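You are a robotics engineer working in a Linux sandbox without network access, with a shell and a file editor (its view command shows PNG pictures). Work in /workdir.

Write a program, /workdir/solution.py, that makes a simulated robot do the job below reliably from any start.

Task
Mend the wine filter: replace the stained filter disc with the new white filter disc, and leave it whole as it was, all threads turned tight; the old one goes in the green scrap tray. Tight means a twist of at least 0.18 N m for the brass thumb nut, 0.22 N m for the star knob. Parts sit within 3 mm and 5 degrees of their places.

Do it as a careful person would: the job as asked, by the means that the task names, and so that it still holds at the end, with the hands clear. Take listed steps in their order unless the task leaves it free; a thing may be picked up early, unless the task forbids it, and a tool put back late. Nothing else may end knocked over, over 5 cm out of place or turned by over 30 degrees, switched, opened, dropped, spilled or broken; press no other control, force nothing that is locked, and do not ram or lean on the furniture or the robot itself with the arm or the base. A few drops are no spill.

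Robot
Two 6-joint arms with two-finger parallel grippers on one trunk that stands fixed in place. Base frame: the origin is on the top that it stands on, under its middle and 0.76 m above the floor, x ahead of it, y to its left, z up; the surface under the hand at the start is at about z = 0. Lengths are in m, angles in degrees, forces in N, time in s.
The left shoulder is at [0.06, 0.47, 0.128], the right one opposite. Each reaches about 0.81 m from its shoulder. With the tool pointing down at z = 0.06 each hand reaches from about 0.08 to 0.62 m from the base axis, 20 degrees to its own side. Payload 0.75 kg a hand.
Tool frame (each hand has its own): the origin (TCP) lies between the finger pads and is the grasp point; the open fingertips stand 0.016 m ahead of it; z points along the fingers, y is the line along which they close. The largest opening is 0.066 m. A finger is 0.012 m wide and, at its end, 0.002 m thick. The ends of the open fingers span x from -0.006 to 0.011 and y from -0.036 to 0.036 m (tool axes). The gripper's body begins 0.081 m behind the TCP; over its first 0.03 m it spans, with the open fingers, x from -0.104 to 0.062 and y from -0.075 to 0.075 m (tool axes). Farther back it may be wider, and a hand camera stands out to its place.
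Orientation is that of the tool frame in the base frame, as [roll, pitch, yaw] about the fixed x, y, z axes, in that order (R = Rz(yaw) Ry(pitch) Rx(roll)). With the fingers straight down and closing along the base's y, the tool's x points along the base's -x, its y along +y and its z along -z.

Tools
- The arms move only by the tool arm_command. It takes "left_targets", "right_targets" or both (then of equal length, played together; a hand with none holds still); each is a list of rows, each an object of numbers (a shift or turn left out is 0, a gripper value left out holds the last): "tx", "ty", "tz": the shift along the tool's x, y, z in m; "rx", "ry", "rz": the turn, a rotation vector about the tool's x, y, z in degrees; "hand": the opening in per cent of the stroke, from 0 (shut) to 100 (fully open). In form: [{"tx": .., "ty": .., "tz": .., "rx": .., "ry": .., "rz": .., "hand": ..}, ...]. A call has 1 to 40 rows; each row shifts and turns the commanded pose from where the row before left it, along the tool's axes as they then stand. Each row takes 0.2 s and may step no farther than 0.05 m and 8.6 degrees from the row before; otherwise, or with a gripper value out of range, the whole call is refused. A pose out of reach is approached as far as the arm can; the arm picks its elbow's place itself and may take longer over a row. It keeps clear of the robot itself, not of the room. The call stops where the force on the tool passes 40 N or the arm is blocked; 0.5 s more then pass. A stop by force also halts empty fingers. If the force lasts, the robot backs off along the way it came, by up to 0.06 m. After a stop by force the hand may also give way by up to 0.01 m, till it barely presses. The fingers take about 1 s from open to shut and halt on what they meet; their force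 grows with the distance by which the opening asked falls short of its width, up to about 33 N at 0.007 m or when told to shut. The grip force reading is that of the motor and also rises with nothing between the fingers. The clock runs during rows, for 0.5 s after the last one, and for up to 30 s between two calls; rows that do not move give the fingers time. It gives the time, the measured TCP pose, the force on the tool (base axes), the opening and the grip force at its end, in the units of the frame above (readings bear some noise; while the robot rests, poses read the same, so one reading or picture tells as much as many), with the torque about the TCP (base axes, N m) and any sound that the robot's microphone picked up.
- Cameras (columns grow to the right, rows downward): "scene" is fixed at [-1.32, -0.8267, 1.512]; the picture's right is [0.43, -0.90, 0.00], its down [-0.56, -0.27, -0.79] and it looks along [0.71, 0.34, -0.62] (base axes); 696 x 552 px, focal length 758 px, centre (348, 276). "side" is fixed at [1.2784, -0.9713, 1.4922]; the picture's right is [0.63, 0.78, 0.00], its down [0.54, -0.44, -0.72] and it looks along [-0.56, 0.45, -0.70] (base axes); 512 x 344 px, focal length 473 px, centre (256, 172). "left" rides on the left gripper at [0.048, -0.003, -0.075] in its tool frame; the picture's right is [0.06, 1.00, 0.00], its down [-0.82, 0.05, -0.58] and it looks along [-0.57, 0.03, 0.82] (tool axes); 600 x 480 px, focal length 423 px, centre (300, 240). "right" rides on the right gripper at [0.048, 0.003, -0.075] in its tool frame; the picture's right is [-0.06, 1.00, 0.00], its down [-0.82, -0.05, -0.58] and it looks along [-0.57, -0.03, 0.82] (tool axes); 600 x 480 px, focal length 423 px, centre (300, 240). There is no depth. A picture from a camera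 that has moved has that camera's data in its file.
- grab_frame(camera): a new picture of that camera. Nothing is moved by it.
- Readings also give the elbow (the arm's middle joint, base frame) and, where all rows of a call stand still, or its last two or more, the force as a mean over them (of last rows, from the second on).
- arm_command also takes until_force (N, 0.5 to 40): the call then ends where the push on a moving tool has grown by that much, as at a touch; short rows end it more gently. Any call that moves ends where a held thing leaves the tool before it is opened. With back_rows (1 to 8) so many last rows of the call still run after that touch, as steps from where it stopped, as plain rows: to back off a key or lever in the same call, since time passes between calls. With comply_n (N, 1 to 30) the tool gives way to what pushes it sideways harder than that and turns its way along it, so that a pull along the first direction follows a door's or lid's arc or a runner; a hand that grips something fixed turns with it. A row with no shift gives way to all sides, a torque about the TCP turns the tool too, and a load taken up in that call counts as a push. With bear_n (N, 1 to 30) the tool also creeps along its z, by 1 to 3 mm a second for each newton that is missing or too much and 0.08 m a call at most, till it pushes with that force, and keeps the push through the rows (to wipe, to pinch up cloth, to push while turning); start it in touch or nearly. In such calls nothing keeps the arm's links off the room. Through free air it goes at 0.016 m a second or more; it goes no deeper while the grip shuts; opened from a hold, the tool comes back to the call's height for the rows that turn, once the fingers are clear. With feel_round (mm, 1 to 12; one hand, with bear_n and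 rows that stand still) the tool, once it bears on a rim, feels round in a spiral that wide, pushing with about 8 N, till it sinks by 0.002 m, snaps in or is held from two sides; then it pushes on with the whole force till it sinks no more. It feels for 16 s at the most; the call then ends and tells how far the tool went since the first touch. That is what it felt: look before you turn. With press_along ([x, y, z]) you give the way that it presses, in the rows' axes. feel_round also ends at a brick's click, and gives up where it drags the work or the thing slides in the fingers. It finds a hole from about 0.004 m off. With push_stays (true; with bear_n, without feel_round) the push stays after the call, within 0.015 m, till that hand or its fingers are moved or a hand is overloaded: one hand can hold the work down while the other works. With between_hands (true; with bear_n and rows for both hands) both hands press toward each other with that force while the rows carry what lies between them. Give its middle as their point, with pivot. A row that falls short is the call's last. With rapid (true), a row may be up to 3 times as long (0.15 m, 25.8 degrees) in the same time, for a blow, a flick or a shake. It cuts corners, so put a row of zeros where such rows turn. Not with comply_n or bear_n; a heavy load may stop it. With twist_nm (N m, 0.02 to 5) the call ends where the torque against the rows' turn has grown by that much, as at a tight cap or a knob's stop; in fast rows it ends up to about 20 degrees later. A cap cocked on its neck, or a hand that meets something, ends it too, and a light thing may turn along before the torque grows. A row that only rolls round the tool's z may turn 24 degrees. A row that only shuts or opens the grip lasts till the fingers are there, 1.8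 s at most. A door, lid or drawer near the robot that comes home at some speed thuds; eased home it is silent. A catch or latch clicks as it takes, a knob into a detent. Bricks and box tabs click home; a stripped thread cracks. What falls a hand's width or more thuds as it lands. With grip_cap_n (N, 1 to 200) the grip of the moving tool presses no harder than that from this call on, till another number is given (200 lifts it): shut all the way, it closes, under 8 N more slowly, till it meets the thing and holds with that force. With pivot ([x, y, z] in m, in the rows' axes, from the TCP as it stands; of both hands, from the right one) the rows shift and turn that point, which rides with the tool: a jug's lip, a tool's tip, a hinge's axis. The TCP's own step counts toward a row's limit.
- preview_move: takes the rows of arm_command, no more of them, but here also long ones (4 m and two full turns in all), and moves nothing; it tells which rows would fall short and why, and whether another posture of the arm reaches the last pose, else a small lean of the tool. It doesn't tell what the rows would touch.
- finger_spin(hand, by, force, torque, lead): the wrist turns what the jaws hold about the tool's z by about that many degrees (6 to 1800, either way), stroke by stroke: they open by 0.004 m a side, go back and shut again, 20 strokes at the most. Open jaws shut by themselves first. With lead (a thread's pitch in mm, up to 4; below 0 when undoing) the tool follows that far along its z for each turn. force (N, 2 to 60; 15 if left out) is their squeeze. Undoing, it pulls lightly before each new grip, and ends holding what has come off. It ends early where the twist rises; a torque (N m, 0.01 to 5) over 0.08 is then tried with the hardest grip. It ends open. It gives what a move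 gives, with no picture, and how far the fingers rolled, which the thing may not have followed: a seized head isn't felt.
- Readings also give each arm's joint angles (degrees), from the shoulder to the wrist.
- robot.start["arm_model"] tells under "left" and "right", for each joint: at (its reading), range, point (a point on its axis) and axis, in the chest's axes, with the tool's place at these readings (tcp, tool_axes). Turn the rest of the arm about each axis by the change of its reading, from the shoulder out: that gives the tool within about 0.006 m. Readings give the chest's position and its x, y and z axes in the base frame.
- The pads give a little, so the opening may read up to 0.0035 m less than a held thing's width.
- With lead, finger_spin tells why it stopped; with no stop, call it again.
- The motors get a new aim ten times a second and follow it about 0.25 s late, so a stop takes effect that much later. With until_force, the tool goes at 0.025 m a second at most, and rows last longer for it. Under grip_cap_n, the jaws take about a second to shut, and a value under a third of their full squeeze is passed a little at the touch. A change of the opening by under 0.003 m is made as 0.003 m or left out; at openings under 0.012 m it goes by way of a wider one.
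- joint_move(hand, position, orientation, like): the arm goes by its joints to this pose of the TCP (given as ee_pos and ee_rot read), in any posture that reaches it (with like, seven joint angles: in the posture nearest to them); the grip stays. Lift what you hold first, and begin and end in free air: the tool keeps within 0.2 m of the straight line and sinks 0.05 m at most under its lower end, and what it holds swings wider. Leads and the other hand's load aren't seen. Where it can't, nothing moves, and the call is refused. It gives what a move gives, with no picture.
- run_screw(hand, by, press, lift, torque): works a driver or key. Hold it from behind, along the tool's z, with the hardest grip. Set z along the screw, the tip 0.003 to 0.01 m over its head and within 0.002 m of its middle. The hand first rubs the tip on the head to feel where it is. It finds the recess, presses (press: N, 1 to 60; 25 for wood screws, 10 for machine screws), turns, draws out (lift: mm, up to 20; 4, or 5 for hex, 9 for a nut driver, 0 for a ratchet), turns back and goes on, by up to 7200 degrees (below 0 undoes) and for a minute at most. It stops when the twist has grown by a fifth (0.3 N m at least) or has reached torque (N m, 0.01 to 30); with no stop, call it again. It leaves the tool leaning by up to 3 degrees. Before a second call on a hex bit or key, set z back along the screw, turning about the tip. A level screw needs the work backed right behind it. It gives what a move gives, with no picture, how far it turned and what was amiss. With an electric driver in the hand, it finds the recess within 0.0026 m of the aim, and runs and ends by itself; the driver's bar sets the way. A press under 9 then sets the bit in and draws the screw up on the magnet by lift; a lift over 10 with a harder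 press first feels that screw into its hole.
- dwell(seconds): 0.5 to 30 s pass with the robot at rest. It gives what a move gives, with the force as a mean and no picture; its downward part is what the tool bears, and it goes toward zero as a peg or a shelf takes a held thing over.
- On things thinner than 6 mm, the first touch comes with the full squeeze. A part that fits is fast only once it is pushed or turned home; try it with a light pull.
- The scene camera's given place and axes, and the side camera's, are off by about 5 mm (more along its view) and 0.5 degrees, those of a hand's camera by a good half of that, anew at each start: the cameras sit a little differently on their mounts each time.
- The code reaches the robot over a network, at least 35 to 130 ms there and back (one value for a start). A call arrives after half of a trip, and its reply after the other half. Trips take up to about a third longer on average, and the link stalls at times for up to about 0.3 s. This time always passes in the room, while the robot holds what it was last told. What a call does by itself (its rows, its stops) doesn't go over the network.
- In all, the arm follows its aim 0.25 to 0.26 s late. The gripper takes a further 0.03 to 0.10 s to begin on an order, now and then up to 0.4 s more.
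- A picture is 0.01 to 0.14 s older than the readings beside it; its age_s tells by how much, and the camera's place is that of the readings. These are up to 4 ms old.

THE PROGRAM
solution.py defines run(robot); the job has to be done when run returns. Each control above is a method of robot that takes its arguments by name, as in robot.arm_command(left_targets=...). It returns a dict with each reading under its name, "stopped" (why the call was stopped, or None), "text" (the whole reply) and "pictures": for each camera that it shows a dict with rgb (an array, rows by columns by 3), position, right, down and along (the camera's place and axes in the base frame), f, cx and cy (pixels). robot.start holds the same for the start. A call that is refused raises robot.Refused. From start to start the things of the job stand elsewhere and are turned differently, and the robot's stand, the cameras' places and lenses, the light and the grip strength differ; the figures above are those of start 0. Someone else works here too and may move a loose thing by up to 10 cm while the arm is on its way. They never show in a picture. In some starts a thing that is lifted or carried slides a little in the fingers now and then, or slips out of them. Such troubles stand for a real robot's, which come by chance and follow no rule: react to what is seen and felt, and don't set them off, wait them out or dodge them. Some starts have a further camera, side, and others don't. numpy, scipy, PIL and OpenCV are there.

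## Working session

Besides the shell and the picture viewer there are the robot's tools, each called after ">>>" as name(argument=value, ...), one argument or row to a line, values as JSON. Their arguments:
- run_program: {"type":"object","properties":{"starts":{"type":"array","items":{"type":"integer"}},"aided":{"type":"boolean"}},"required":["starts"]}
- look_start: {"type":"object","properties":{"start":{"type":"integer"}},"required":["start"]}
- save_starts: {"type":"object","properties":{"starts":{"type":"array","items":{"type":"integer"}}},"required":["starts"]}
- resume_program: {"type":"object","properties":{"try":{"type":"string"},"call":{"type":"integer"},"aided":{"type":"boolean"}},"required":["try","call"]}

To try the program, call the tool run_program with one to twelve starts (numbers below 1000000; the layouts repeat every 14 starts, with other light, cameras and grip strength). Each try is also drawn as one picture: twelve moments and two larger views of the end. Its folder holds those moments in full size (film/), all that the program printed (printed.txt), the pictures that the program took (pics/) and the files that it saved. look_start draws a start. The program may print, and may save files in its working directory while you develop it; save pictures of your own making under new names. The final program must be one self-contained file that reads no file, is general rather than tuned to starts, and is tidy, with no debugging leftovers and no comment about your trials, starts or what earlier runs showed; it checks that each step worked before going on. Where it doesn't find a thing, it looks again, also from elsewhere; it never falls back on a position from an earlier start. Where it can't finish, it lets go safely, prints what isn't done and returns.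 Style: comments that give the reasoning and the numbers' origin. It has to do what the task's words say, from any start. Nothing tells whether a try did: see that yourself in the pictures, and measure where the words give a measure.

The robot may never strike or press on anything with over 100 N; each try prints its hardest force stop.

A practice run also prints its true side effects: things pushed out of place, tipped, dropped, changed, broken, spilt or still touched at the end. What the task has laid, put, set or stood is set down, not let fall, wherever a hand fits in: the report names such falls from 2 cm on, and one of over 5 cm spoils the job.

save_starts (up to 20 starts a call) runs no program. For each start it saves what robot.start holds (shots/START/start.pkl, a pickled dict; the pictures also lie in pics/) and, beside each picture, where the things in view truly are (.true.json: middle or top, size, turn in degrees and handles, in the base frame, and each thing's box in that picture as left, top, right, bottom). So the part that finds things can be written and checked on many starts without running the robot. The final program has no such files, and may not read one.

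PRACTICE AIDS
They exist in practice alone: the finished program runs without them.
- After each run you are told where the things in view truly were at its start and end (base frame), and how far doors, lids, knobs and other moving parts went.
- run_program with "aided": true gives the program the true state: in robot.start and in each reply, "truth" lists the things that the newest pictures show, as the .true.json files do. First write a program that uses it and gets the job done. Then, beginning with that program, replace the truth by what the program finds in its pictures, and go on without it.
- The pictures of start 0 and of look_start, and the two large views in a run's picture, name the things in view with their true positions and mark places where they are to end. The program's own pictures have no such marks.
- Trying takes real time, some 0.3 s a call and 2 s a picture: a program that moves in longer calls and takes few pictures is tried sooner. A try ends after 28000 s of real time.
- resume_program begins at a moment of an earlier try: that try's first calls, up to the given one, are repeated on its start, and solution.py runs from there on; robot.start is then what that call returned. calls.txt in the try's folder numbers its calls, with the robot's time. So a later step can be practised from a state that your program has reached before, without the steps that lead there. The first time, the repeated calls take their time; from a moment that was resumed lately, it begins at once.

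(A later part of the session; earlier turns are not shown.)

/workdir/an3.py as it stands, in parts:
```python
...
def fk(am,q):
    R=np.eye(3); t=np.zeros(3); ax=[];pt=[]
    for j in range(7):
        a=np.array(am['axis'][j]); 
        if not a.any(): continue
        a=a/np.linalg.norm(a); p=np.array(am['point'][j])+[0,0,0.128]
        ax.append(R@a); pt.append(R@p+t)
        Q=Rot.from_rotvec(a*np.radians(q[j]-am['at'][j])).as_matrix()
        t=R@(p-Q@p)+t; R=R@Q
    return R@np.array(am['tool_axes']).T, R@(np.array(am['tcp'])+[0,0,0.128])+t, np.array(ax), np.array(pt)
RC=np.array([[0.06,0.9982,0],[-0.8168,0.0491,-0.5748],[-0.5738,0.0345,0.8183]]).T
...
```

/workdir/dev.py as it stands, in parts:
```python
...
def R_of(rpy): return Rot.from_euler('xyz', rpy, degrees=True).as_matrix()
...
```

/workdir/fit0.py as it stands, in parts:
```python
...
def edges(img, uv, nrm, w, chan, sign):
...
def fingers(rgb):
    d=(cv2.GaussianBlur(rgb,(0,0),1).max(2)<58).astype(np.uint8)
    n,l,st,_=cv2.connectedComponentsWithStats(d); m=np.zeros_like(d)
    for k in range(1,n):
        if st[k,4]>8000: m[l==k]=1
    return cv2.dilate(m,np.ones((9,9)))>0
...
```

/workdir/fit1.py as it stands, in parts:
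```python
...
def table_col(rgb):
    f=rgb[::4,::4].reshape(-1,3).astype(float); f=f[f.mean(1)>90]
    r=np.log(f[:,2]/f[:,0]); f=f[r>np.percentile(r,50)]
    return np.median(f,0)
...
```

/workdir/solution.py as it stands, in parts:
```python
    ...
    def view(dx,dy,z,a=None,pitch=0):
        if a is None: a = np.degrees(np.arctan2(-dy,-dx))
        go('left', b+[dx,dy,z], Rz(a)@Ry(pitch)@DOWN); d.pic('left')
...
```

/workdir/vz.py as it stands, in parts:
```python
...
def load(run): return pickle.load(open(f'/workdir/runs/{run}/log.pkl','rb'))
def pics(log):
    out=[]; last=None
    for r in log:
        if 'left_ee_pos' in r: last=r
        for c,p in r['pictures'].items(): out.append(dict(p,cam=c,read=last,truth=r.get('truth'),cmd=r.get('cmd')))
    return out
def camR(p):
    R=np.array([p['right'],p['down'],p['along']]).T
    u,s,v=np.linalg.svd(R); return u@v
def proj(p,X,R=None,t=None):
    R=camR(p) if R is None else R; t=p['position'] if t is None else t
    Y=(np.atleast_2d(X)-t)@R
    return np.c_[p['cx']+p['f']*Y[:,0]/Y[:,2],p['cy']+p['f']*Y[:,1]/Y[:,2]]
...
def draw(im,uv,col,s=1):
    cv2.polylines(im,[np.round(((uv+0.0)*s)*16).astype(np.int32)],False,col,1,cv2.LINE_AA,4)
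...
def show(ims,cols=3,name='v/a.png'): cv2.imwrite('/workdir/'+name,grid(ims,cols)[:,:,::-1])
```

View /workdir/v/a.png

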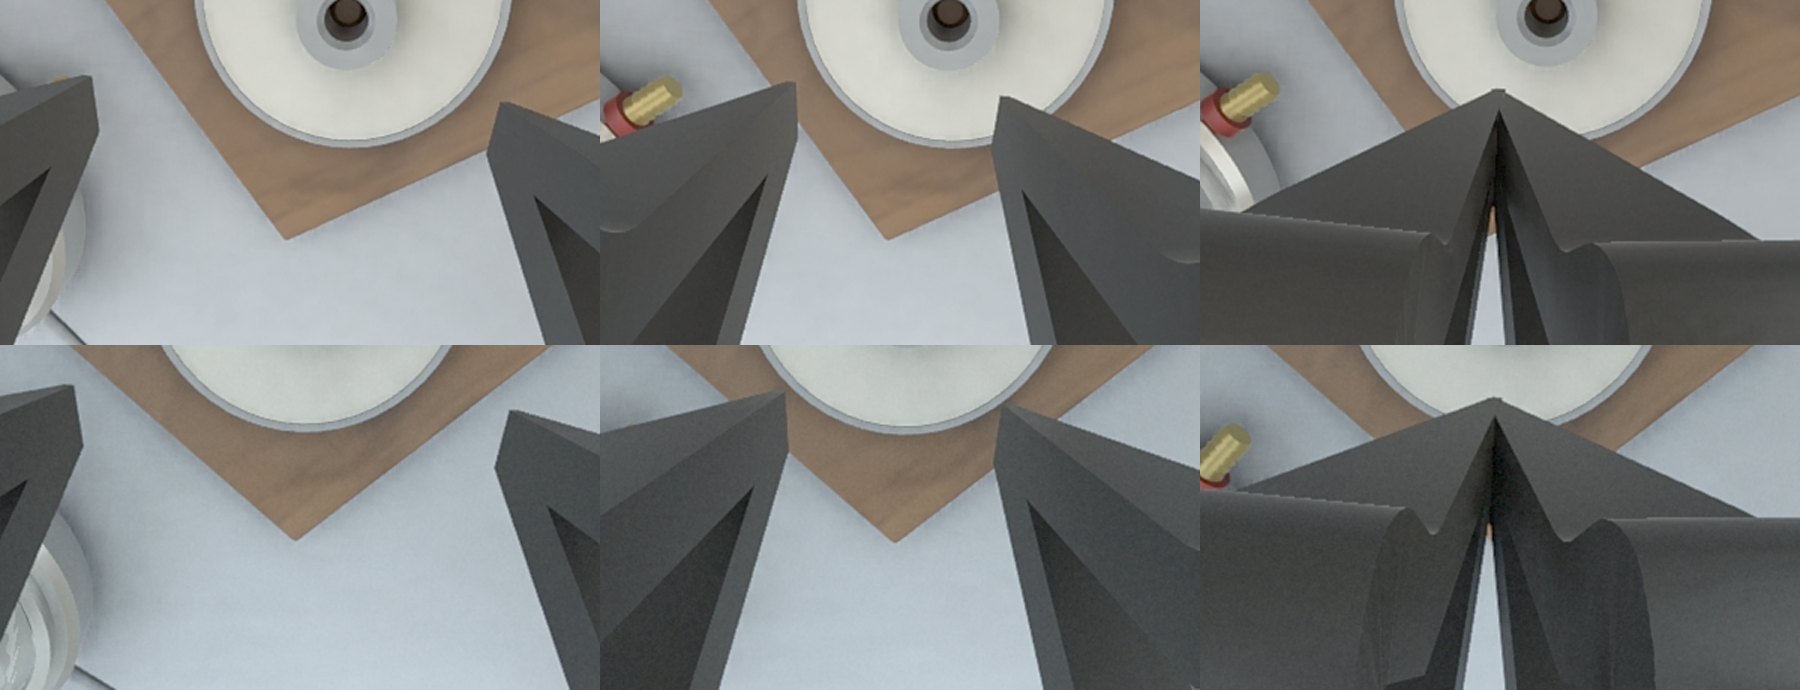

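```bash
cd /workdir; cat > an4.py <<'EOF'
from fit0 import *
RC=np.array([[0.06,0.9982,0],[-0.8168,0.0491,-0.5748],[-0.5738,0.0345,0.8183]]).T
u,s,v=np.linalg.svd(RC); RC=u@v
M={1:([0.0513,-0.0025,-0.0797],[0.04,-0.15,0]),2:([0.0445,-0.0021,-0.077],[-0.29,-0.2,0])}
def lines(x,w):
    xa,xb,y0,dx3,dy3,xo,dx1,dy1=x; o=[]
    for s in (-1,1):
        y=s*(w/2+y0); t=np.linspace(0,1,20)[:,None]
        o.append((np.array([xa,y,.016])+(0.15+0.7*t)*np.array([xb-xa,0,0]),s))
        o.append((np.array([xb,y,.016])+(0.003+0.037*t)*np.array([dx3,s*dy3,-1]),s))
        o.append((np.array([xa,y+s*xo,.016])+(0.003+0.02*t)*np.array([dx1,s*dy1,-1]),-s))
    return o
D=[]
for st in (1,2):
    P=pics(load(f'004_start{st}'))
    for i in (-5,-4,-3,-2): D.append((st,P[i],P[i]['read']['left_grip_width']))
x=np.array([0.005,-0.005,0,-0.1,0,0.001,0.25,0.4, 0,0,0,0,0,0,0,0])
def cam(st,x):
    k=8+4*(st-1)
    return Rot.from_rotvec(np.radians(M[st][1])+[0,0,x[k+3]]).as_matrix()@RC, np.array(M[st][0])+x[k:k+3]
for w in (25,15,8,4,2,2):
    ms=[]
    for st,p,wd in D:
        R,t=cam(st,x); L=cv2.GaussianBlur(np.minimum(p['rgb'].max(2),120).astype(np.float32),(0,0),0.7); m=[]
        for X,s in lines(x[:8],wd):
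            uv=proj(p,X,R,t); tg=np.gradient(uv,axis=0); n=np.c_[-tg[:,1],tg[:,0]]; n/=np.linalg.norm(n,axis=1)[:,None]
            off,b=edges(None,uv,n,w,L,s); m.append((b>10,uv+off[:,None]*n,n))
        ms.append(m)
    def r(x):
        o=[]
        for (st,p,wd),m in zip(D,ms):
            R,t=cam(st,x); o+=[((proj(p,X,R,t)-q)*n).sum(1)[ok] for (X,s),(ok,q,n) in zip(lines(x[:8],wd),m)]
        return np.r_[np.concatenate(o),x[[8,9,12,13]]*1000,x[[11,15]]*100]
    s=least_squares(r,x,loss='cauchy',f_scale=max(.4,w/5),x_scale=[.001]*3+[.05,.05,.001,.05,.05]+[.001]*8); x=s.x
    print((x*1000).round(1),np.median(abs(s.fun)).round(2))
ims=[]
for st,p,wd in D[::2]:
    im=p['rgb'].copy()
    for X,s in lines(x[:8],wd): draw(im,proj(p,X,*cam(st,x)),(255,0,0))
    ims.append(im[100:400])
show(ims,2)
EOF
python3 an4.py | sed 's/  */ /g'
```

```text
[ 8.5 -1.3 -0.1 -325. 85.6 2.1 197.2 448.7 0. 0.1 1.4 -5.2 -0. 0.3 1.2 -0.4] 0.29
[ 8.5 -1.3 -0.1 -365.5 104.2 1.9 197.9 445.3 0. 0. 1.3 -6.2 -0. 0.4 1. -0. ] 0.26
[ 8.5 -1.3 -0.1 -365. 104.1 1.8 196.5 450.6 0. 0. 1.3 -6.3 -0. 0.4 1. -0.2] 0.26
[ 8.5 -1.4 -0.1 -361.7 102.9 1.9 198.1 445.6 0. 0. 1.3 -6.3 -0. 0.3 0.9 -0.5] 0.24
[ 8.4 -1.4 -0.1 -355.7 101. 2.1 200.9 435.1 0. 0. 1.2 -6.4 -0. 0.3 0.8 -0.8] 0.22
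[ 8.4 -1.4 -0.1 -354.9 100.9 2.1 201.6 432.1 0. 0. 1.2 -6.4 -0. 0.3 0.8 -0.8] 0.23
```

View /workdir/v/a.png

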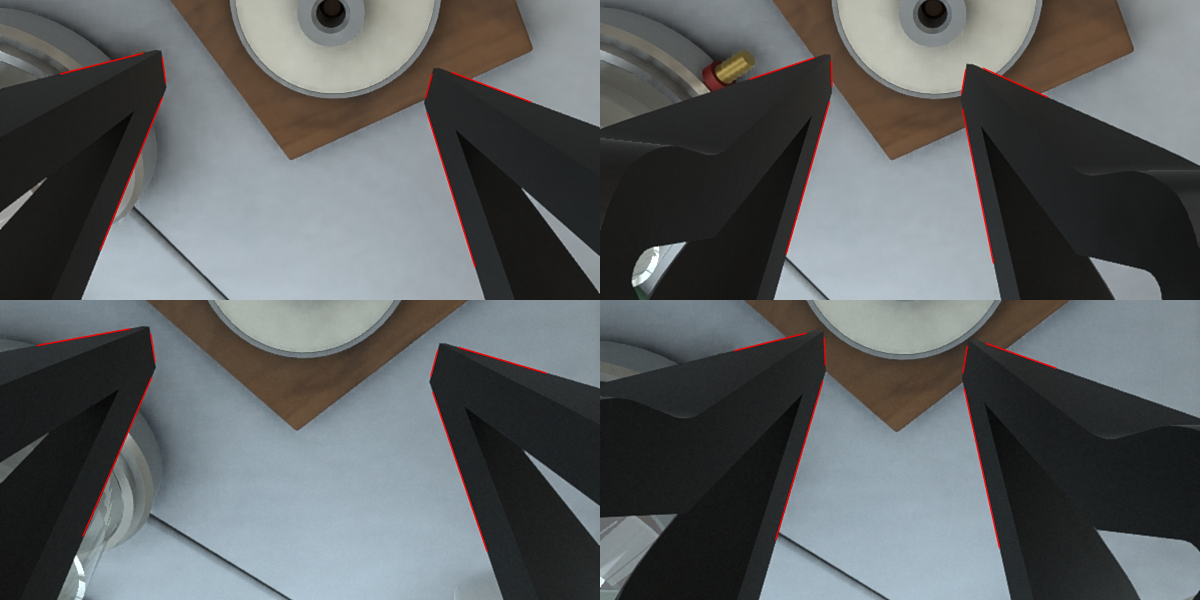

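```bash
cd /workdir
cat > an5.py <<'EOF'
from vz import *
exec(open('an3.py').read().split("RC=")[0])
def ik(am,R,p,q):
    q=np.array(q,float); idx=[0,1,3,4,5,6]
    for _ in range(10):
        R0,t0,ax,pt=fk(am,q); J=np.r_[np.cross(ax,t0-pt).T,ax.T]
        q[idx]+=np.degrees(np.linalg.solve(J,np.r_[p-t0,Rot.from_matrix(R@R0.T).as_rotvec()]))
    return q[idx],J
for run,st in (('006_start1',1),('006_start2',2),('006_start5',5)):
    am=pickle.load(open(f'shots/{st}/start.pkl','rb'))['arm_model']['left']; E=[];T=[];DQ=[];qp=None
    for r in load(run)[1:]:
        if r['tag']!='go': continue
        q=r['left_joint angles']; qc,_=ik(am,r['cmd']['left'][1],r['cmd']['left'][0],q); qr,J=ik(am,R_of(r['left_ee_rot']),np.array(r['left_ee_pos']),q)
        E.append(qc-qr); T.append(J.T@np.r_[r['left_force'],r['left_ft_torque']])
        if st==1 and qp is not None and len(E)<13: print((qc-qp).round(0),(qc-qr).round(2),T[-1].round(2), (qr-np.array(q)[[0,1,3,4,5,6]]).round(2))
        qp=qc
    E=np.array(E);T=np.array(T); print(run,'min',E.min(0).round(2),'max',E.max(0).round(2))
    print(' slope',[np.polyfit(T[:,j],E[:,j],1).round(2) for j in range(6)], [round(np.corrcoef(T[:,j],E[:,j])[0,1],2) for j in range(6)])
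EOF
python3 an5.py | sed 's/  */ /g; s/np.float64//g; s/array//g'
```

```text
[ 5. -3. -13. 0. 15. 5.] [ 0.34 0.03 -1.08 -0.01 0.46 0.44] [-0.54 1.42 1.57 -0.43 0.01 -0.12] [-0.04 -0.02 -0.04 0.05 -0.03 -0.08]
[ -6. 7. 23. -0. -30. -6.] [-0.09 0.5 0.32 -0.07 0.12 0.14] [ 0.16 -0.99 -1.29 0.15 -0.15 0.11] [-0.08 0.02 0.03 0.01 -0.06 -0.06]
[13. -6. 10. 0. -5. 13.] [ 0.23 -0.2 0.07 0.06 0.27 0.3 ] [-0.39 -0.24 -2.74 -0.32 -1.48 -0.1 ] [-0.02 0.01 -0.01 -0.01 -0.01 -0.06]
[ 7. 4. -24. -0. 20. 34.] [ 0.19 0.61 -0.83 0.3 0.17 0.22] [-0.26 0.57 2.96 -0.34 1.49 -0.15] [-0.03 0.04 0. 0.05 0.01 -0.04]
[ -9. 23. -37. -0. 13. 45.] [-0.39 0.62 -0.89 0.03 0.42 0.35] [ 0.66 1.16 3.75 0.16 2.47 -0.11] [-0. -0.03 0.04 0. 0.01 -0.05]
[ 3. 13. -20. -0. 6. 5.] [ 0.42 0.56 -0.75 0.04 0.32 0.58] [-0.13 1.99 4.15 -0.08 3.15 -0.12] [-0.04 0.1 -0.07 0.09 0.09 0.01]
[-0. -2. 9. -0. -7. -0.] [ 0.29 -0.78 0.27 0.2 -0.06 0.35] [ 0.08 -1.19 -4. 0.02 -3.18 -0.12] [-0.01 0.04 -0.03 0.02 0.02 0.03]
[-12. -27. 38. 0. -11. -5.] [-0.16 -0.45 0.18 0.03 0.05 -0.16] [ 0.01 0. -3.25 0.01 -2.23 0.07] [ 0. 0. 0. -0.1 -0.02 -0.04]
[ -9. 16. -22. -0. 6. 21.] [-0.03 0.35 -0.28 -0.29 -0.14 0.46] [ 0.73 1.29 3.67 0.2 2.26 -0.15] [-0.01 0.01 -0.04 0.01 0.05 0.05]
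[ 4. -23. 31. 0. -7. -116.] [ 0.45 -0.34 0.07 -0.16 0.14 -0.13] [-0.48 -0.09 -2.74 -0.11 -1.66 0.14] [ 0.02 -0.04 -0.02 -0. 0.01 0.06]
[ -10. -11. 11. -0. -0. -100.] [ 0.03 -0. -0.23 -0.46 0.63 0.08] [ 0.41 -0.11 -1.94 0.25 -1.32 0.08] [ 0. -0.01 0.04 0.02 0.01 0.01]
006_start1 min [-0.39 -0.78 -1.19 -0.69 -0.24 -0.16] max [0.69 0.85 0.39 0.32 0.67 1.07]
 slope [([-0.54, 0.16]), ([0.31, 0.05]), ([-0.16, -0.36]), ([-0.1, -0.1]), ([0.03, 0.22]), ([-2.15, 0.25])] [(-0.78), (0.56), (-0.87), (-0.08), (0.25), (-0.69)]
006_start2 min [-0.52 -1.4 -1.25 -0.81 -0.73 -0.55] max [0.26 0.88 1.32 0.27 0.69 0.56]
 slope [([-0.31, -0.05]), ([0.26, 0.05]), ([-0.17, -0.26]), ([-0.24, -0.11]), ([0.01, 0.17]), ([-2.25, 0.01])] [(-0.4), (0.42), (-0.78), (-0.14), (0.06), (-0.64)]
006_start5 min [-0.68 -1.13 -1.16 -0.6 -0.42 -0.59] max [0.58 0.83 0.42 0.31 0.55 1.03]
 slope [([-0.88, -0.02]), ([0.36, 0.12]), ([-0.18, -0.38]), ([-0.06, -0.03]), ([0.05, 0.12]), ([-2.63, 0.1 ])] [(-0.63), (0.54), (-0.87), (-0.06), (0.32), (-0.65)]
```

```bash
cd /workdir; df -h . | tail -1; cat > core_v.py <<'EOF'
import numpy as np
import cv2
from scipy.optimize import least_squares
from scipy.spatial.transform import Rotation

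UP = np.array([0.0, 0.0, 1.0])
RAD = np.pi / 180


def turn(vector):
    """Rotation matrix of a rotation vector (radians)."""
    return cv2.Rodrigues(np.asarray(vector, float))[0]


def turn_of(matrix):
    """Rotation vector (radians) of a rotation matrix."""
    return Rotation.from_matrix(matrix).as_rotvec()


def upright(heading):
    """Tool axes with the fingers straight down and the camera looking toward heading."""
    return turn(UP * heading) @ np.diag([-1.0, 1.0, -1.0])


def unit(vector):
    return vector / np.linalg.norm(vector, axis=-1, keepdims=True)


def sample(image, pixels):
    """Bilinear values of an image at an (n, m, 2) array of pixel places."""
    return cv2.remap(image, pixels.astype(np.float32), None, cv2.INTER_LINEAR,
                     borderMode=cv2.BORDER_REPLICATE)


class View:
    def __init__(self, picture, table_colour, axes, place, hidden=None):
        self.f, self.centre = picture["f"], np.array([picture["cx"] - 0.5, picture["cy"] - 0.5])
        self.axes, self.place = axes, place
        self.raw = picture["rgb"]
        rgb = cv2.GaussianBlur(picture["rgb"].astype(np.float32), (0, 0), 0.7) / table_colour.astype(np.float32)
        soft = np.log(cv2.GaussianBlur(rgb, (0, 0), 0.8) + 0.08)
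        red, green, blue = cv2.split(soft)
        self.channel = {
            "colour": rgb,
            "light": rgb.mean(axis=2),
            "warm": red - blue,
            "red": red - green,
            "green": green - np.maximum(red, blue),
        }
        self.free = np.ones(rgb.shape[:2], np.float32)
        if hidden is not None:
            self.free[hidden] = 0
        self.free[:3] = self.free[-3:] = self.free[:, :3] = self.free[:, -3:] = 0

    def project(self, points):
        local = (points - self.place) @ self.axes
        return self.centre + self.f * local[..., :2] / np.maximum(local[..., 2:], 1e-3)

    def from_above(self, middle, reach, cell):
        """Pixel places of a level square grid about middle: rows along x, columns along y."""
        steps = np.arange(-round(reach / cell), round(reach / cell) + 1) * cell
        grid = np.stack(np.meshgrid(steps, steps, [0.0], indexing="ij"), axis=-1)[:, :, 0]
        return self.project(middle + grid), steps

    def edges(self, pixels, normals, channel, sign, width):
        """The strongest edge within width pixels along each normal: its offset and its step."""
        along = np.arange(-width - 1.5, width + 1.6, 0.5)
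        places = pixels[:, None] + along[None, :, None] * normals[:, None]
        profile = sample(self.channel[channel], places)
        step = profile[:, 4:] - profile[:, :-4]
        if sign:
            step = sign * step
        else:
            step = np.abs(step) if step.ndim == 2 else np.sqrt((step ** 2).mean(axis=2))
        along = along[2:-2]
        free = sample(self.free, places)[:, 2:-2] > 0.99
        best = np.argmax((step * free * (1 - 0.4 * (along / width) ** 2))[:, 1:-1], axis=1) + 1
        rows = np.arange(len(best))
        before, peak, after = (step[rows, best + k] for k in (-1, 0, 1))
        offset = along[best] + 0.25 * np.clip((before - after) / np.minimum(before - 2 * peak + after, -1e-6), -2, 2)
        return offset, peak * free[rows, best], free[:, len(along) // 2]


class Ring:
    """An edge round a part's axis. half: +1 only the side toward the camera, -1 only the far side."""

    def __init__(self, radius, height, channel, sign, half=0, step=0.04, coarse=False, lobes=0.0):
        self.radius, self.height, self.channel, self.sign = radius, height, channel, sign
        self.half, self.step, self.coarse = half, step, coarse
        angle = np.arange(0, 2 * np.pi, 2 * np.pi / int(np.clip(radius * 3000, 36, 96)))
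        radii = radius + lobes * np.cos(6 * angle)
        self.points = np.c_[radii * np.cos(angle), radii * np.sin(angle), np.full(len(angle), height)]
        self.outward = unit(np.cross(np.roll(self.points, -1, 0) - np.roll(self.points, 1, 0), UP))


def search(view, rings, middle, reach, cell=0.001, blur=1.5):
    """Scores of upright parts on a grid about middle."""
    total = 0
    rings = [ring for ring in rings if ring.coarse]
    for ring in rings:
        pad = int(ring.radius / cell) + 3
        pixels, steps = view.from_above(middle + UP * ring.height, (round(reach / cell) + pad) * cell, cell)
        plane = cv2.GaussianBlur(sample(view.channel[ring.channel], pixels), (0, 0), blur)
        free = cv2.erode(sample(view.free, pixels), np.ones((5, 5)))
        slope = [np.gradient(plane, axis=k) * blur * 2.5 for k in (0, 1)]
        size = np.hypot(*slope)
        slope = [s * free / np.maximum(size, 2 * ring.step) for s in slope]
        kernels = np.zeros((3, 2 * pad + 1, 2 * pad + 1), np.float32)
        angle = np.linspace(0, 2 * np.pi, 240, endpoint=False)
        out = np.c_[np.cos(angle), np.sin(angle)]
        if ring.half:
            out = out[ring.half * out @ (view.place - middle)[:2] > 0]
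        i, j = np.round(pad + out * ring.radius / cell).astype(int).T
        if ring.sign:
            fields, weights = slope, ring.sign * out
        else:
            fields = [slope[0] ** 2 - slope[1] ** 2, 2 * slope[0] * slope[1]]
            weights = np.c_[out[:, 0] ** 2 - out[:, 1] ** 2, 2 * out[:, 0] * out[:, 1]]
        for k in (0, 1):
            np.add.at(kernels[k], (i, j), weights[:, k] / len(out))
            total = total + cv2.matchTemplate(fields[k].astype(np.float32), kernels[k], cv2.TM_CCORR)
    i, j = np.unravel_index(np.argmax(total), total.shape)
    return middle + np.array([steps[i + pad], steps[j + pad], 0]), total[i, j] / len(rings)


def refine(view, rings, place, axes, give, widths=(8, 5, 3, 2, 2)):
    """give: how far (m) the part may lie above or below place, and how far (rad) it may lean."""
    first_place, first_axes = place, axes
    for width in widths:
        found, visible = [], 0
        for ring in rings:
            points = place + ring.points @ axes.T
            outward = ring.outward @ axes.T
            pixels = view.project(points)
            tangent = view.project(points + 1e-4 * np.cross(axes[:, 2], outward)) - pixels
            normals = unit(np.c_[tangent[:, 1], -tangent[:, 0]])
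            normals *= np.sign(((view.project(points + 1e-4 * outward) - pixels) * normals).sum(1))[:, None]
            offset, step, free = view.edges(pixels, normals, ring.channel, ring.sign, width)
            if ring.half:
                free &= ring.half * ((view.place - points) * outward).sum(1) > 0
            use = free & (step > ring.step)
            visible += free.sum()
            found.append((ring.points[use], (pixels + offset[:, None] * normals)[use], normals[use]))
        points, pixels, normals = (np.concatenate(column) for column in zip(*found))
        if len(points) < 12:
            return place, axes, 0.0, 0

        def misses(x):
            moved = view.project(place + x[:3] + points @ (turn(x[3:]) @ axes).T)
            return ((moved - pixels) * normals).sum(1)

        for _ in range(4):
            miss = misses(np.zeros(6))
            slope = np.array([(misses(1e-5 * e) - miss) / 1e-5 for e in np.eye(6)]).T
            weight = 0.25 / (1 + (miss / max(0.5, width / 4)) ** 2)
            prior = 1 / np.array([0.02, 0.02, give[0], give[1], give[1], 0.3]) ** 2
            drift = np.r_[0, 0, place[2] - first_place[2], np.cross(first_axes[:, 2], axes[:, 2])[:2], 0]
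            x = -np.linalg.solve(slope.T @ (slope * weight[:, None]) + np.diag(prior),
                                 slope.T @ (weight * miss) + prior * drift)
            place, axes = place + x[:3], turn(x[3:]) @ axes
    hits = (np.abs(misses(np.zeros(6))) < 1.0).sum()
    view.debug = (pixels, misses(np.zeros(6)))
    return place, axes, hits / max(visible, 1), hits
EOF
cat > an6.py <<'EOF'
from core_v import *
import vz, pickle
from fit1 import table_col, fingers
def disc(x):
    return [Ring(x[0],x[1],'light',-1,-1,coarse=True),Ring(x[0],x[2],'light',-1,1,coarse=True),Ring(x[3],0,'light',1,-1,coarse=True),Ring(x[3],x[4],'light',1,1),Ring(0.05,x[2],'colour',0,-1)]
x=[0.0475,-0.0166,-0.0157,0.015,-0.0166]
out=[]
for run in ('006_start1','006_start2','006_start5'):
    A=vz.pics(vz.load(run)); F=pickle.load(open(f'runs/{run}/fits.pkl','rb')); tc=table_col(A[0]['rgb'])
    for p,f in zip(A,F):
        c=np.array([0.27,0.208,0.042])
        v=View(p,tc,vz.camR(p),p['position'],fingers(p['rgb']))
        c0,sc=search(v,disc(x),c+[0.02,0.03,0],0.1,0.002)
        c1,ax,q,n=refine(v,disc(x),c0,np.eye(3),(0.02,0.2),(12,8,5,3,2,2))
        cc=(c1-v.place)@v.axes; a=ax[:,2]@v.axes
        e=(f[0]@cc+f[1]-c)*1000; ea=np.degrees(f[0]@a)[:2]
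        vd=unit((c-f[1])[:2]); 
        out.append(np.r_[sc,q,n,e,ea,ea@vd,np.linalg.norm(cc)*1000,(np.linalg.norm(cc)-np.linalg.norm(c-f[1]))*1000])
out=np.array(out); print(out[:19].round(2)); print(out.mean(0).round(2),out.std(0).round(2),out.min(0).round(2),sep='\n')
EOF
python3 an6.py 2>&1 | sed 's/  */ /g' | grep -v -i -e warn -e 'r=np'
```

```text
/dev/vda        252G  1.6G   80G   2% /
[[ 0.99 0.67 143. -3.27 2.92 2.76 -2.82 4.86 -2.63 255.43 -3.59]
 [ 0.99 0.93 191. 0.76 0.45 -0.78 0.4 0.04 0.4 337.88 0.99]
 [ 0.99 0.35 83. 0.96 0.08 -16.54 -13.43 1.68 -13.32 198.87 15.69]
 [ 0.94 0.59 117. -6.64 0.17 5.88 0.62 -0.15 0.62 199.11 -8.85]
 [ 0.94 0.89 176. 0.22 0.53 -0.18 0.1 -0.01 0.09 302.7 0.4 ]
 [ 0.99 0.9 178. -0.24 0.89 -0.7 0.05 0.01 0.01 333.94 1.06]
 [ 0.99 0.72 140. -1.2 -7.93 8.77 1.85 -0.13 -0. 345.63 -11.87]
 [ 0.98 0.72 141. -1.2 -8.13 7.49 1.75 -0.49 -0.38 323.7 -11.1 ]
 [ 0.98 0.57 112. 0.34 -5.19 12.18 0.58 -2.23 -2.28 244.63 -13.24]
 [ 1. 0.69 138. 5.21 -4.06 9.18 -1.15 0.14 1. 281.13 -11.31]
 [ 0.99 0.62 133. 0.11 3.63 6.82 4.52 5.09 4.72 241.18 -6.61]
 [ 0.99 0.67 134. -0.21 5.74 9.25 0.63 -1.37 1.42 258.31 -10.88]
 [ 0.85 0.65 128. 4.86 5.96 6.76 0.12 -1.01 0.72 215.31 -10.24]
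 [ 0.62 0.67 113. 5.78 3.17 4.04 -0.07 -0.09 0.11 189.59 -7.71]
 [ 0.49 0.47 94. 1.16 7.63 -0.02 1.91 4.44 -4.31 182.32 -6.21]
 [ 0.99 0.63 126. -5.12 3.85 6.42 0.57 -0.5 0.75 204.07 -9.05]
 [ 0.99 0.68 143. -2.28 3.59 3.95 -0.56 5.75 -0.65 263.6 -4.44]
 [ 0.7 0.55 96. 9.18 0. -5.14 3.16 -2.15 3.18 234.01 10.39]
 [ 0.99 0.59 123. -3.81 1. 9.47 0.27 3.89 0.21 246.78 -10.2 ]]
[ 0.95 0.67 133.81 -0.82 0.53 3.74 -0.36 0.35 -0.38 250.38 -5.06]
[ 0.1 0.13 26.22 3.37 3.61 4.8 3.06 2.21 3.16 54.06 5.75]
[ 0.49 0.35 81. -7.66 -8.58 -16.54 -14.23 -5. -14.34 165.25 -13.24]
```

```bash
cd /workdir; python3 - <<'EOF'
s=open('core_v.py').read()
s=s.replace("""        for ring in rings:
            points = place""","""        for ring in (ring for ring in rings if ring.coarse or width <= 3):
            points = place""")
s=s.replace("""            "warm": red - blue,""","""            "warm": red - blue,
            "cream": (rgb[..., 0] + rgb[..., 1]) / 2 - 0.75 * rgb[..., 2],""")
open('core_v.py','w').write(s)
s=open('an6.py').read()
s=s.replace("'light',-1,-1,coarse=True),Ring(x[0],x[2],'light',-1,1,coarse=True),Ring(x[3],0,'light',1,-1,coarse=True),Ring(x[3],x[4],'light',1,1)","'cream',-1,-1,coarse=True),Ring(x[0],x[2],'cream',-1,1,coarse=True),Ring(x[3],0,'cream',1,-1,coarse=True),Ring(x[3],x[4],'cream',1,1,coarse=True)")
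open('an6.py','w').write(s)
EOF
python3 an6.py 2>&1 | sed 's/  */ /g' | grep -v -i -e warn -e 'r=np'
```

```text
[[ 0.99 0.93 194. 0.41 0.37 -0.04 0.4 0. 0.4 259.19 0.17]
 [ 0.99 0.93 187. 0.81 0.46 -1.02 0.31 0.05 0.31 338.12 1.23]
 [ 0.99 0.9 192. 0.1 0.29 0.34 0.18 0.05 0.18 182.92 -0.27]
 [ 0.89 0.9 179. -0.27 0.29 0.32 -0.02 0.02 -0.02 207.55 -0.41]
 [ 0.89 0.89 177. 0.19 0.52 -0.14 0.09 -0.01 0.08 302.65 0.35]
 [ 0.98 0.9 178. -0.22 0.94 -0.82 0.08 -0.07 -0.05 334.08 1.19]
 [ 0.97 0.89 173. -0.33 1.28 -0.95 -0.02 -0.09 -0.09 359.05 1.55]
 [ 0.94 0.89 175. -0.3 0.76 -0.38 0.04 -0.06 -0.05 335.6 0.81]
 [ 0.96 0.9 175. -0.3 0.33 0.03 0.06 0.25 0.24 257.98 0.11]
 [ 0.95 0.9 179. -0.5 0.08 -0.06 0.04 -0.01 -0.04 292.74 0.31]
 [ 0.93 0.91 208. 0.29 0.32 -0.03 0.27 -0.06 0.26 247.88 0.09]
 [ 0.89 0.91 183. 0.35 -0.22 -0.04 -0.08 -0.05 0.04 269.35 0.16]
 [ 0.56 0.89 177. 0.38 0.03 0.31 0.03 0.09 -0.09 225.16 -0.4 ]
 [ 0.47 0.88 154. 0.81 0.34 0.63 -0.05 0.08 0. 196.23 -1.07]
 [ 0.43 0.38 76. -1.57 7.62 8.32 3.19 -0.4 0.6 177.52 -11.01]
 [ 0.99 0.9 180. -0.01 0.37 0.3 -0.05 0.01 -0.05 212.76 -0.36]
 [ 1. 0.94 196. 0.57 0.41 -0.32 0.4 0.1 0.39 268.51 0.48]
 [ 0.6 0.88 149. -0.56 0.24 0.44 -0.03 -0.01 -0.02 222.91 -0.71]
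 [ 0.99 0.91 189. 0.36 0.37 -0.05 0.26 0.05 0.26 257.15 0.17]]
[ 0.93 0.89 176.74 0.04 0.5 0.13 0.12 -0.02 0.05 255.35 -0.09]
[ 0.13 0.07 18.29 0.44 1.01 1.18 0.43 0.12 0.19 54.59 1.6 ]
[ 0.43 0.38 76. -1.57 -0.29 -1.07 -0.15 -0.4 -0.31 172.21 -11.01]
```

```bash
cd /workdir; cat > core_a.py <<'EOF'
from core_v import *

class Failed(Exception):
    pass

DISC = [Ring(0.0475, -0.0166, "cream", -1, -1, coarse=True), Ring(0.0475, -0.0157, "cream", -1, 1, coarse=True),
        Ring(0.015, 0, "cream", 1, -1, coarse=True), Ring(0.015, -0.0166, "cream", 1, 1, coarse=True),
        Ring(0.05, -0.0157, "colour", 0, -1)]


def finger_edges(opening):
    """Three straight edges of each finger's outline in the tool frame: points, and a way off the finger."""
    along = np.linspace(0, 1, 20)[:, None]
    for side in (-1, 1):
        y = side * opening / 2
        yield np.array([0.0070, y, 0.016]) + along * [-0.007, 0, 0], side
        yield np.array([-0.0014, y, 0.016]) + (0.003 + 0.037 * along) * [-0.355, side * 0.10, -1], side
        yield np.array([0.0084, y + side * 0.0021, 0.016]) + (0.003 + 0.02 * along) * [0.20, side * 0.435, -1], -side


class Arm:
    def __init__(self, robot, side):
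        self.robot, self.side = robot, side
        start = robot.start
        model = start["arm_model"][side]
        self.live = [j for j, axis in enumerate(model["axis"]) if any(axis)]
        chest = np.array(start["chest position"])
        self.joint_axes = unit(np.array(model["axis"])[self.live])
        self.joint_points = np.array(model["point"])[self.live] + chest
        self.q_model = np.array(model["at"])[self.live] * RAD
        self.limits = np.array(model["range"])[self.live] * RAD
        u, _, v = np.linalg.svd(np.array(model["tool_axes"]).T)
        self.model_axes, self.model_tcp = u @ v, np.array(model["tcp"]) + chest
        self.shoulder = self.joint_points[1]
        self.errors = np.zeros(14)
        self.sightings = []
        self.take(start)
        self.q_told = self.q.copy()
        self.band = np.zeros((2, 6))
        picture = start["pictures"][side]
        axes = self.fk(self.q)[1]
        u, _, v = np.linalg.svd(axes.T @ np.array([picture["right"], picture["down"], picture["along"]]).T)
        self.camera_axes = u @ v
        self.camera_place = axes.T @ (picture["position"] - self.fk(self.q)[0])
        self.finger_marks = None

    def fk(self, q):
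        """TCP, tool axes and Jacobian at joint angles q."""
        axes, shift, ways, points = np.eye(3), np.zeros(3), [], []
        for way, point, angle in zip(self.joint_axes, self.joint_points, q - self.q_model):
            ways.append(axes @ way)
            points.append(axes @ point + shift)
            step = turn(way * angle)
            axes, shift = axes @ step, shift + axes @ (point - step @ point)
        tcp = axes @ self.model_tcp + shift
        return tcp, axes @ self.model_axes, np.r_[np.cross(ways, tcp - np.array(points)).T, np.array(ways).T]

    def ik(self, tcp, axes, q):
        for _ in range(40):
            now, now_axes, jacobian = self.fk(q)
            miss = np.r_[tcp - now, turn_of(axes @ now_axes.T)]
            if np.abs(miss).max() < 2e-5:
                return q
            step = np.linalg.solve(jacobian.T @ jacobian + 1e-6 * np.eye(6), jacobian.T @ miss)
            q = q + step * min(1, 0.3 / np.abs(step).max())
        return None

    def take(self, reply):
        self.reply = reply
        q = np.array(reply[self.side + "_joint angles"])[self.live] * RAD
        axes = Rotation.from_euler("xyz", reply[self.side + "_ee_rot"], degrees=True).as_matrix()
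        fine = self.ik(np.array(reply[self.side + "_ee_pos"]), axes, q)
        self.q = q if fine is None else fine
        self.opening = reply[self.side + "_grip_width"]
        return reply

    def pose(self, q=None, errors=None):
        q, errors = self.q if q is None else q, self.errors if errors is None else errors
        tcp, axes, _ = self.fk(q + errors[:6])
        return tcp + errors[6:9], axes

    def mount(self, errors):
        return self.camera_place + errors[9:12], turn([errors[12], errors[13], 0]) @ self.camera_axes

    def camera(self, q=None, errors=None):
        tcp, axes = self.pose(q, errors)
        place, own_axes = self.mount(self.errors if errors is None else errors)
        return tcp + axes @ place, axes @ own_axes

    def joints_for(self, tcp, axes, near):
        q = self.ik(tcp - self.errors[6:9], axes, near + self.errors[:6])
        if q is None:
            return None
        q = q - self.errors[:6]
        return q if np.all((q > self.limits[:, 0] + 2 * RAD) & (q < self.limits[:, 1] - 2 * RAD)) else None

    def mark_fingers(self, picture):
        view = View(picture, np.full(3, 120.0), None, None)
        view.channel["light"] = np.minimum(view.channel["colour"].max(axis=2), 1)
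        errors = self.errors.copy()
        for width in (30, 20, 10, 4, 2):
            view.place, view.axes = self.mount(errors)
            marks = []
            for points, sign in finger_edges(self.opening):
                pixels = view.project(points)
                tangent = unit(pixels[-1] - pixels[0])
                normals = np.tile([-tangent[1], tangent[0]], (len(points), 1))
                offset, step, free = view.edges(pixels, normals, "light", sign, width)
                use = step > 0.1
                marks.append((points[use], (pixels + offset[:, None] * normals)[use], normals[use]))
            self.finger_marks = view, *(np.concatenate(column) for column in zip(*marks))
            errors[9:12] = least_squares(lambda x: self.finger_misses(np.r_[errors[:9], x, errors[12:]]), errors[9:12],
                                         loss="cauchy", f_scale=max(0.5, width / 5), x_scale=1e-3).x
        self.errors = errors
        return (np.abs(self.finger_misses(errors)) < 1.5).sum()

    def finger_misses(self, errors):
        view, points, pixels, normals = self.finger_marks
        view.place, view.axes = self.mount(errors)
        return ((view.project(points) - pixels) * normals).sum(1)

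    def calibrate(self):
        """sightings: (q, name, place in camera, axis in camera)"""
        names = sorted({s[1] for s in self.sightings})
        spread = np.r_[np.array([3, 2, 2, 5, 3, 5]) * RAD, [0.01] * 3, [0.004] * 3, [0.3 * RAD] * 2]

        def misses(x):
            errors, out = x[:14], []
            for q, name, place, axis in self.sightings:
                camera, axes = self.camera(q, errors)
                target = x[14 + 3 * names.index(name):][:3]
                off = place - (target - camera) @ axes
                depth = off @ unit(place)
                out += [(off - 0.6 * depth * unit(place)) / 0.0004, (axes @ axis)[:2] / (0.25 * RAD),
                        (self.pose(q, errors)[0] - self.fk(q)[0]) / (0.008 * len(self.sightings) ** 0.5)]
            return np.concatenate(out + [errors / spread, self.finger_misses(errors) / 3])

        seen = {name: self.camera(q)[0] + self.camera(q)[1] @ place for q, name, place, _ in self.sightings}
        first = np.r_[self.errors, np.concatenate([seen[name] for name in names])]
        x = least_squares(misses, first, x_scale=np.r_[spread, [0.01] * (len(first) - 14)], max_nfev=8).x
        fit = least_squares(misses, x, loss="soft_l1", x_scale=np.r_[spread, [0.01] * (len(first) - 14)], max_nfev=6)
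        self.errors = fit.x[:14]
        self.calib_fun = fit.fun
        return {name: fit.x[14 + 3 * k:17 + 3 * k] for k, name in enumerate(names)}
EOF
cat > an7.py <<'EOF'
from core_a import *
import vz, pickle, time
from fit1 import table_col, fingers
np.set_printoptions(suppress=True,precision=2,linewidth=200)
class Fake: pass
def calib(run,st,idx,verbose=True):
    A=vz.pics(vz.load(run)); F=pickle.load(open(f'runs/{run}/fits.pkl','rb')); tc=table_col(A[0]['rgb'])
    rb=Fake(); rb.start=pickle.load(open(f'shots/{st}/start.pkl','rb')); arm=Arm(rb,'left')
    n=arm.mark_fingers(rb.start['pictures']['left']); 
    if verbose: print(run,n,(arm.mount(arm.errors)[0])*1000)
    c=np.array([0.27,0.208,0.042]); t0=time.process_time()
    for i in idx:
        p=A[i]; arm.take(p['read']); pl,ax=arm.camera(); v=View(p,tc,ax,pl,fingers(p['rgb']))
        c0,sc=search(v,DISC,c,0.06,0.002); c1,ax,q,n=refine(v,DISC,c0,np.eye(3),(0.02,0.2),(14,10,6,3,2,2))
        arm.sightings.append((arm.q,'new',(c1-v.place)@v.axes,ax[:,2]@v.axes)); c=arm.calibrate()['new']
    if verbose:
        print(time.process_time()-t0,np.degrees(arm.errors[:6]),arm.errors[6:9]*1000,arm.mount(arm.errors)[0]*1000,np.degrees(arm.errors[12:]),c*1000)
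        E=[]
        for p,f in zip(A,F):
            arm.take(p['read']); pl,ax=arm.camera(); E.append(np.r_[np.degrees(turn_of(f[0]@ax.T)),(pl+ax@(f[0].T@([0.27,0.208,0.042]-f[1]))-c)*1000])
        E=np.array(E); print(' mean',E.mean(0),'std',E.std(0),'at filter',E[6],E[7])
    return arm,A,tc,c
if __name__=='__main__':
  for run,st in (('006_start1',1),('006_start2',2),('006_start5',5)):
    calib(run,st,[1,11,15,9,5,7])
EOF
python3 an7.py 2>&1 | sed 's/  */ /g' | grep -v -i -e warn -e 'r=np'
```

```text
006_start1 116 [ 51.3 -2.25 -78.36]
1.365209057 [-2.31 -0.39 -0.08 6.62 0.62 5.61] [ 4.36 1.8 -2.63] [ 51.49 -2.04 -78.31] [ 0.12 -0.06] [274.38 203.84 40.25]
 mean [-0.01 0.13 -0.44 0.2 -0.49 -0.16] std [0.08 0.08 0.12 0.56 0.34 0.54] at filter [-0.09 0.15 -0.25 0.81 -1.04 0.4 ] [-0.09 0.21 -0.22 0.51 -0.68 -0.14]
006_start2 115 [ 44.26 -1.24 -75.93]
1.374648861 [ 0.21 0.17 -1.06 -0.7 -0.08 -0.94] [-1.96 1.76 -2.71] [ 44.54 -1.81 -75.89] [-0.36 -0.16] [273.4 209.64 42.03]
 mean [-0.02 0.1 0.03 0.08 -0.19 0.02] std [0.09 0.08 0.06 0.38 0.37 0.39] at filter [ 0.03 0.15 0.04 0.31 -1.05 0.58] [-0.1 0.19 0.06 0.4 -0.61 0.34]
006_start5 119 [ 47.15 -0.59 -74.31]
1.480696869 [-0.31 0.07 0.17 0.93 -0.82 0.77] [-0.22 1.59 0.77] [ 47.07 -0.05 -74.48] [0.36 0.1 ] [272.17 208.7 42.35]
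 mean [ 0.11 -0.16 0.22 -0.18 -0.45 -0.09] std [0.11 0.1 0.04 0.39 0.54 0.62] at filter [ 0.09 -0.18 0.2 0.02 -1.4 0.88] [ 0.06 -0.21 0.14 0.25 -1.19 0.39]
```

```bash
cd /workdir; cat > an8.py <<'EOF'
from an7 import *
arm,A,tc,c=calib('006_start1',1,range(0,14),False)
B=vz.pics(vz.load('003_start1'))
ax0=c+[-0.025,-0.215,-0.042]
def knob(r=0.0189,l=0.0017): return [Ring(r,-0.002,'light',1,-1,coarse=True,lobes=l,step=0.08),Ring(r,-0.012,'light',1,1,coarse=True,lobes=l,step=0.08)]
ims=[]
for p in (B[1],A[7],B[3],B[4]):
    arm.take(p['read']); pl,ax=arm.camera(); v=View(p,tc,ax,pl,None)
    if len(ims)<2:
        c0,sc=search(v,knob(),ax0+[0,0,0.153],0.03,0.001)
        best=max((refine(v,knob(),c0,turn(UP*a*RAD),(0.0002,0.001)) for a in range(0,60,15)),key=lambda r:r[3])
        print((best[0]-ax0)*1000,np.degrees(turn_of(best[1])),best[2:],sc); top,kax=best[:2]
    S=3; u0=v.project(top-[0,0,0.02 if len(ims)>1 else 0]); x0,y0=int(u0[0]-110),int(max(0,min(u0[1]-110,260)))
    im=cv2.resize((255*(p['rgb'][y0:y0+220,x0:x0+220]/255)**0.6).astype(np.uint8),None,fx=S,fy=S,interpolation=cv2.INTER_CUBIC)
    for r in knob()+[Ring(0.012,-0.027,0,0),Ring(0.017,-0.027,0,0),Ring(0.017,-0.041,0,0),Ring(0.015,-0.048,0,0),Ring(0.015,-0.063,0,0),Ring(0.0169,0,0,0,lobes=0.0017)][:(0 if len(ims)<2 else 9)]:
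        uv=(v.project(top+r.points@kax.T)-[x0,y0]+0.5)*S-0.5
        for u in uv: cv2.circle(im,(int(round(u[0])),int(round(u[1]))),1,(255,0,0),-1)
    ims.append(im)
vz.show(ims,2)
EOF
python3 an8.py 2>&1 | sed 's/  */ /g' | grep -v -i -e warn -e 'r=np'
```

```text
[ 1.22 0.76 153.02] [ 0. -0. 29.88] (np.float64(0.4642857142857143), np.int64(26)) 0.9407752
[ 0.67 -1.4 153.02] [ 0. -0. 30.27] (np.float64(0.375), np.int64(21)) 0.91657794
```

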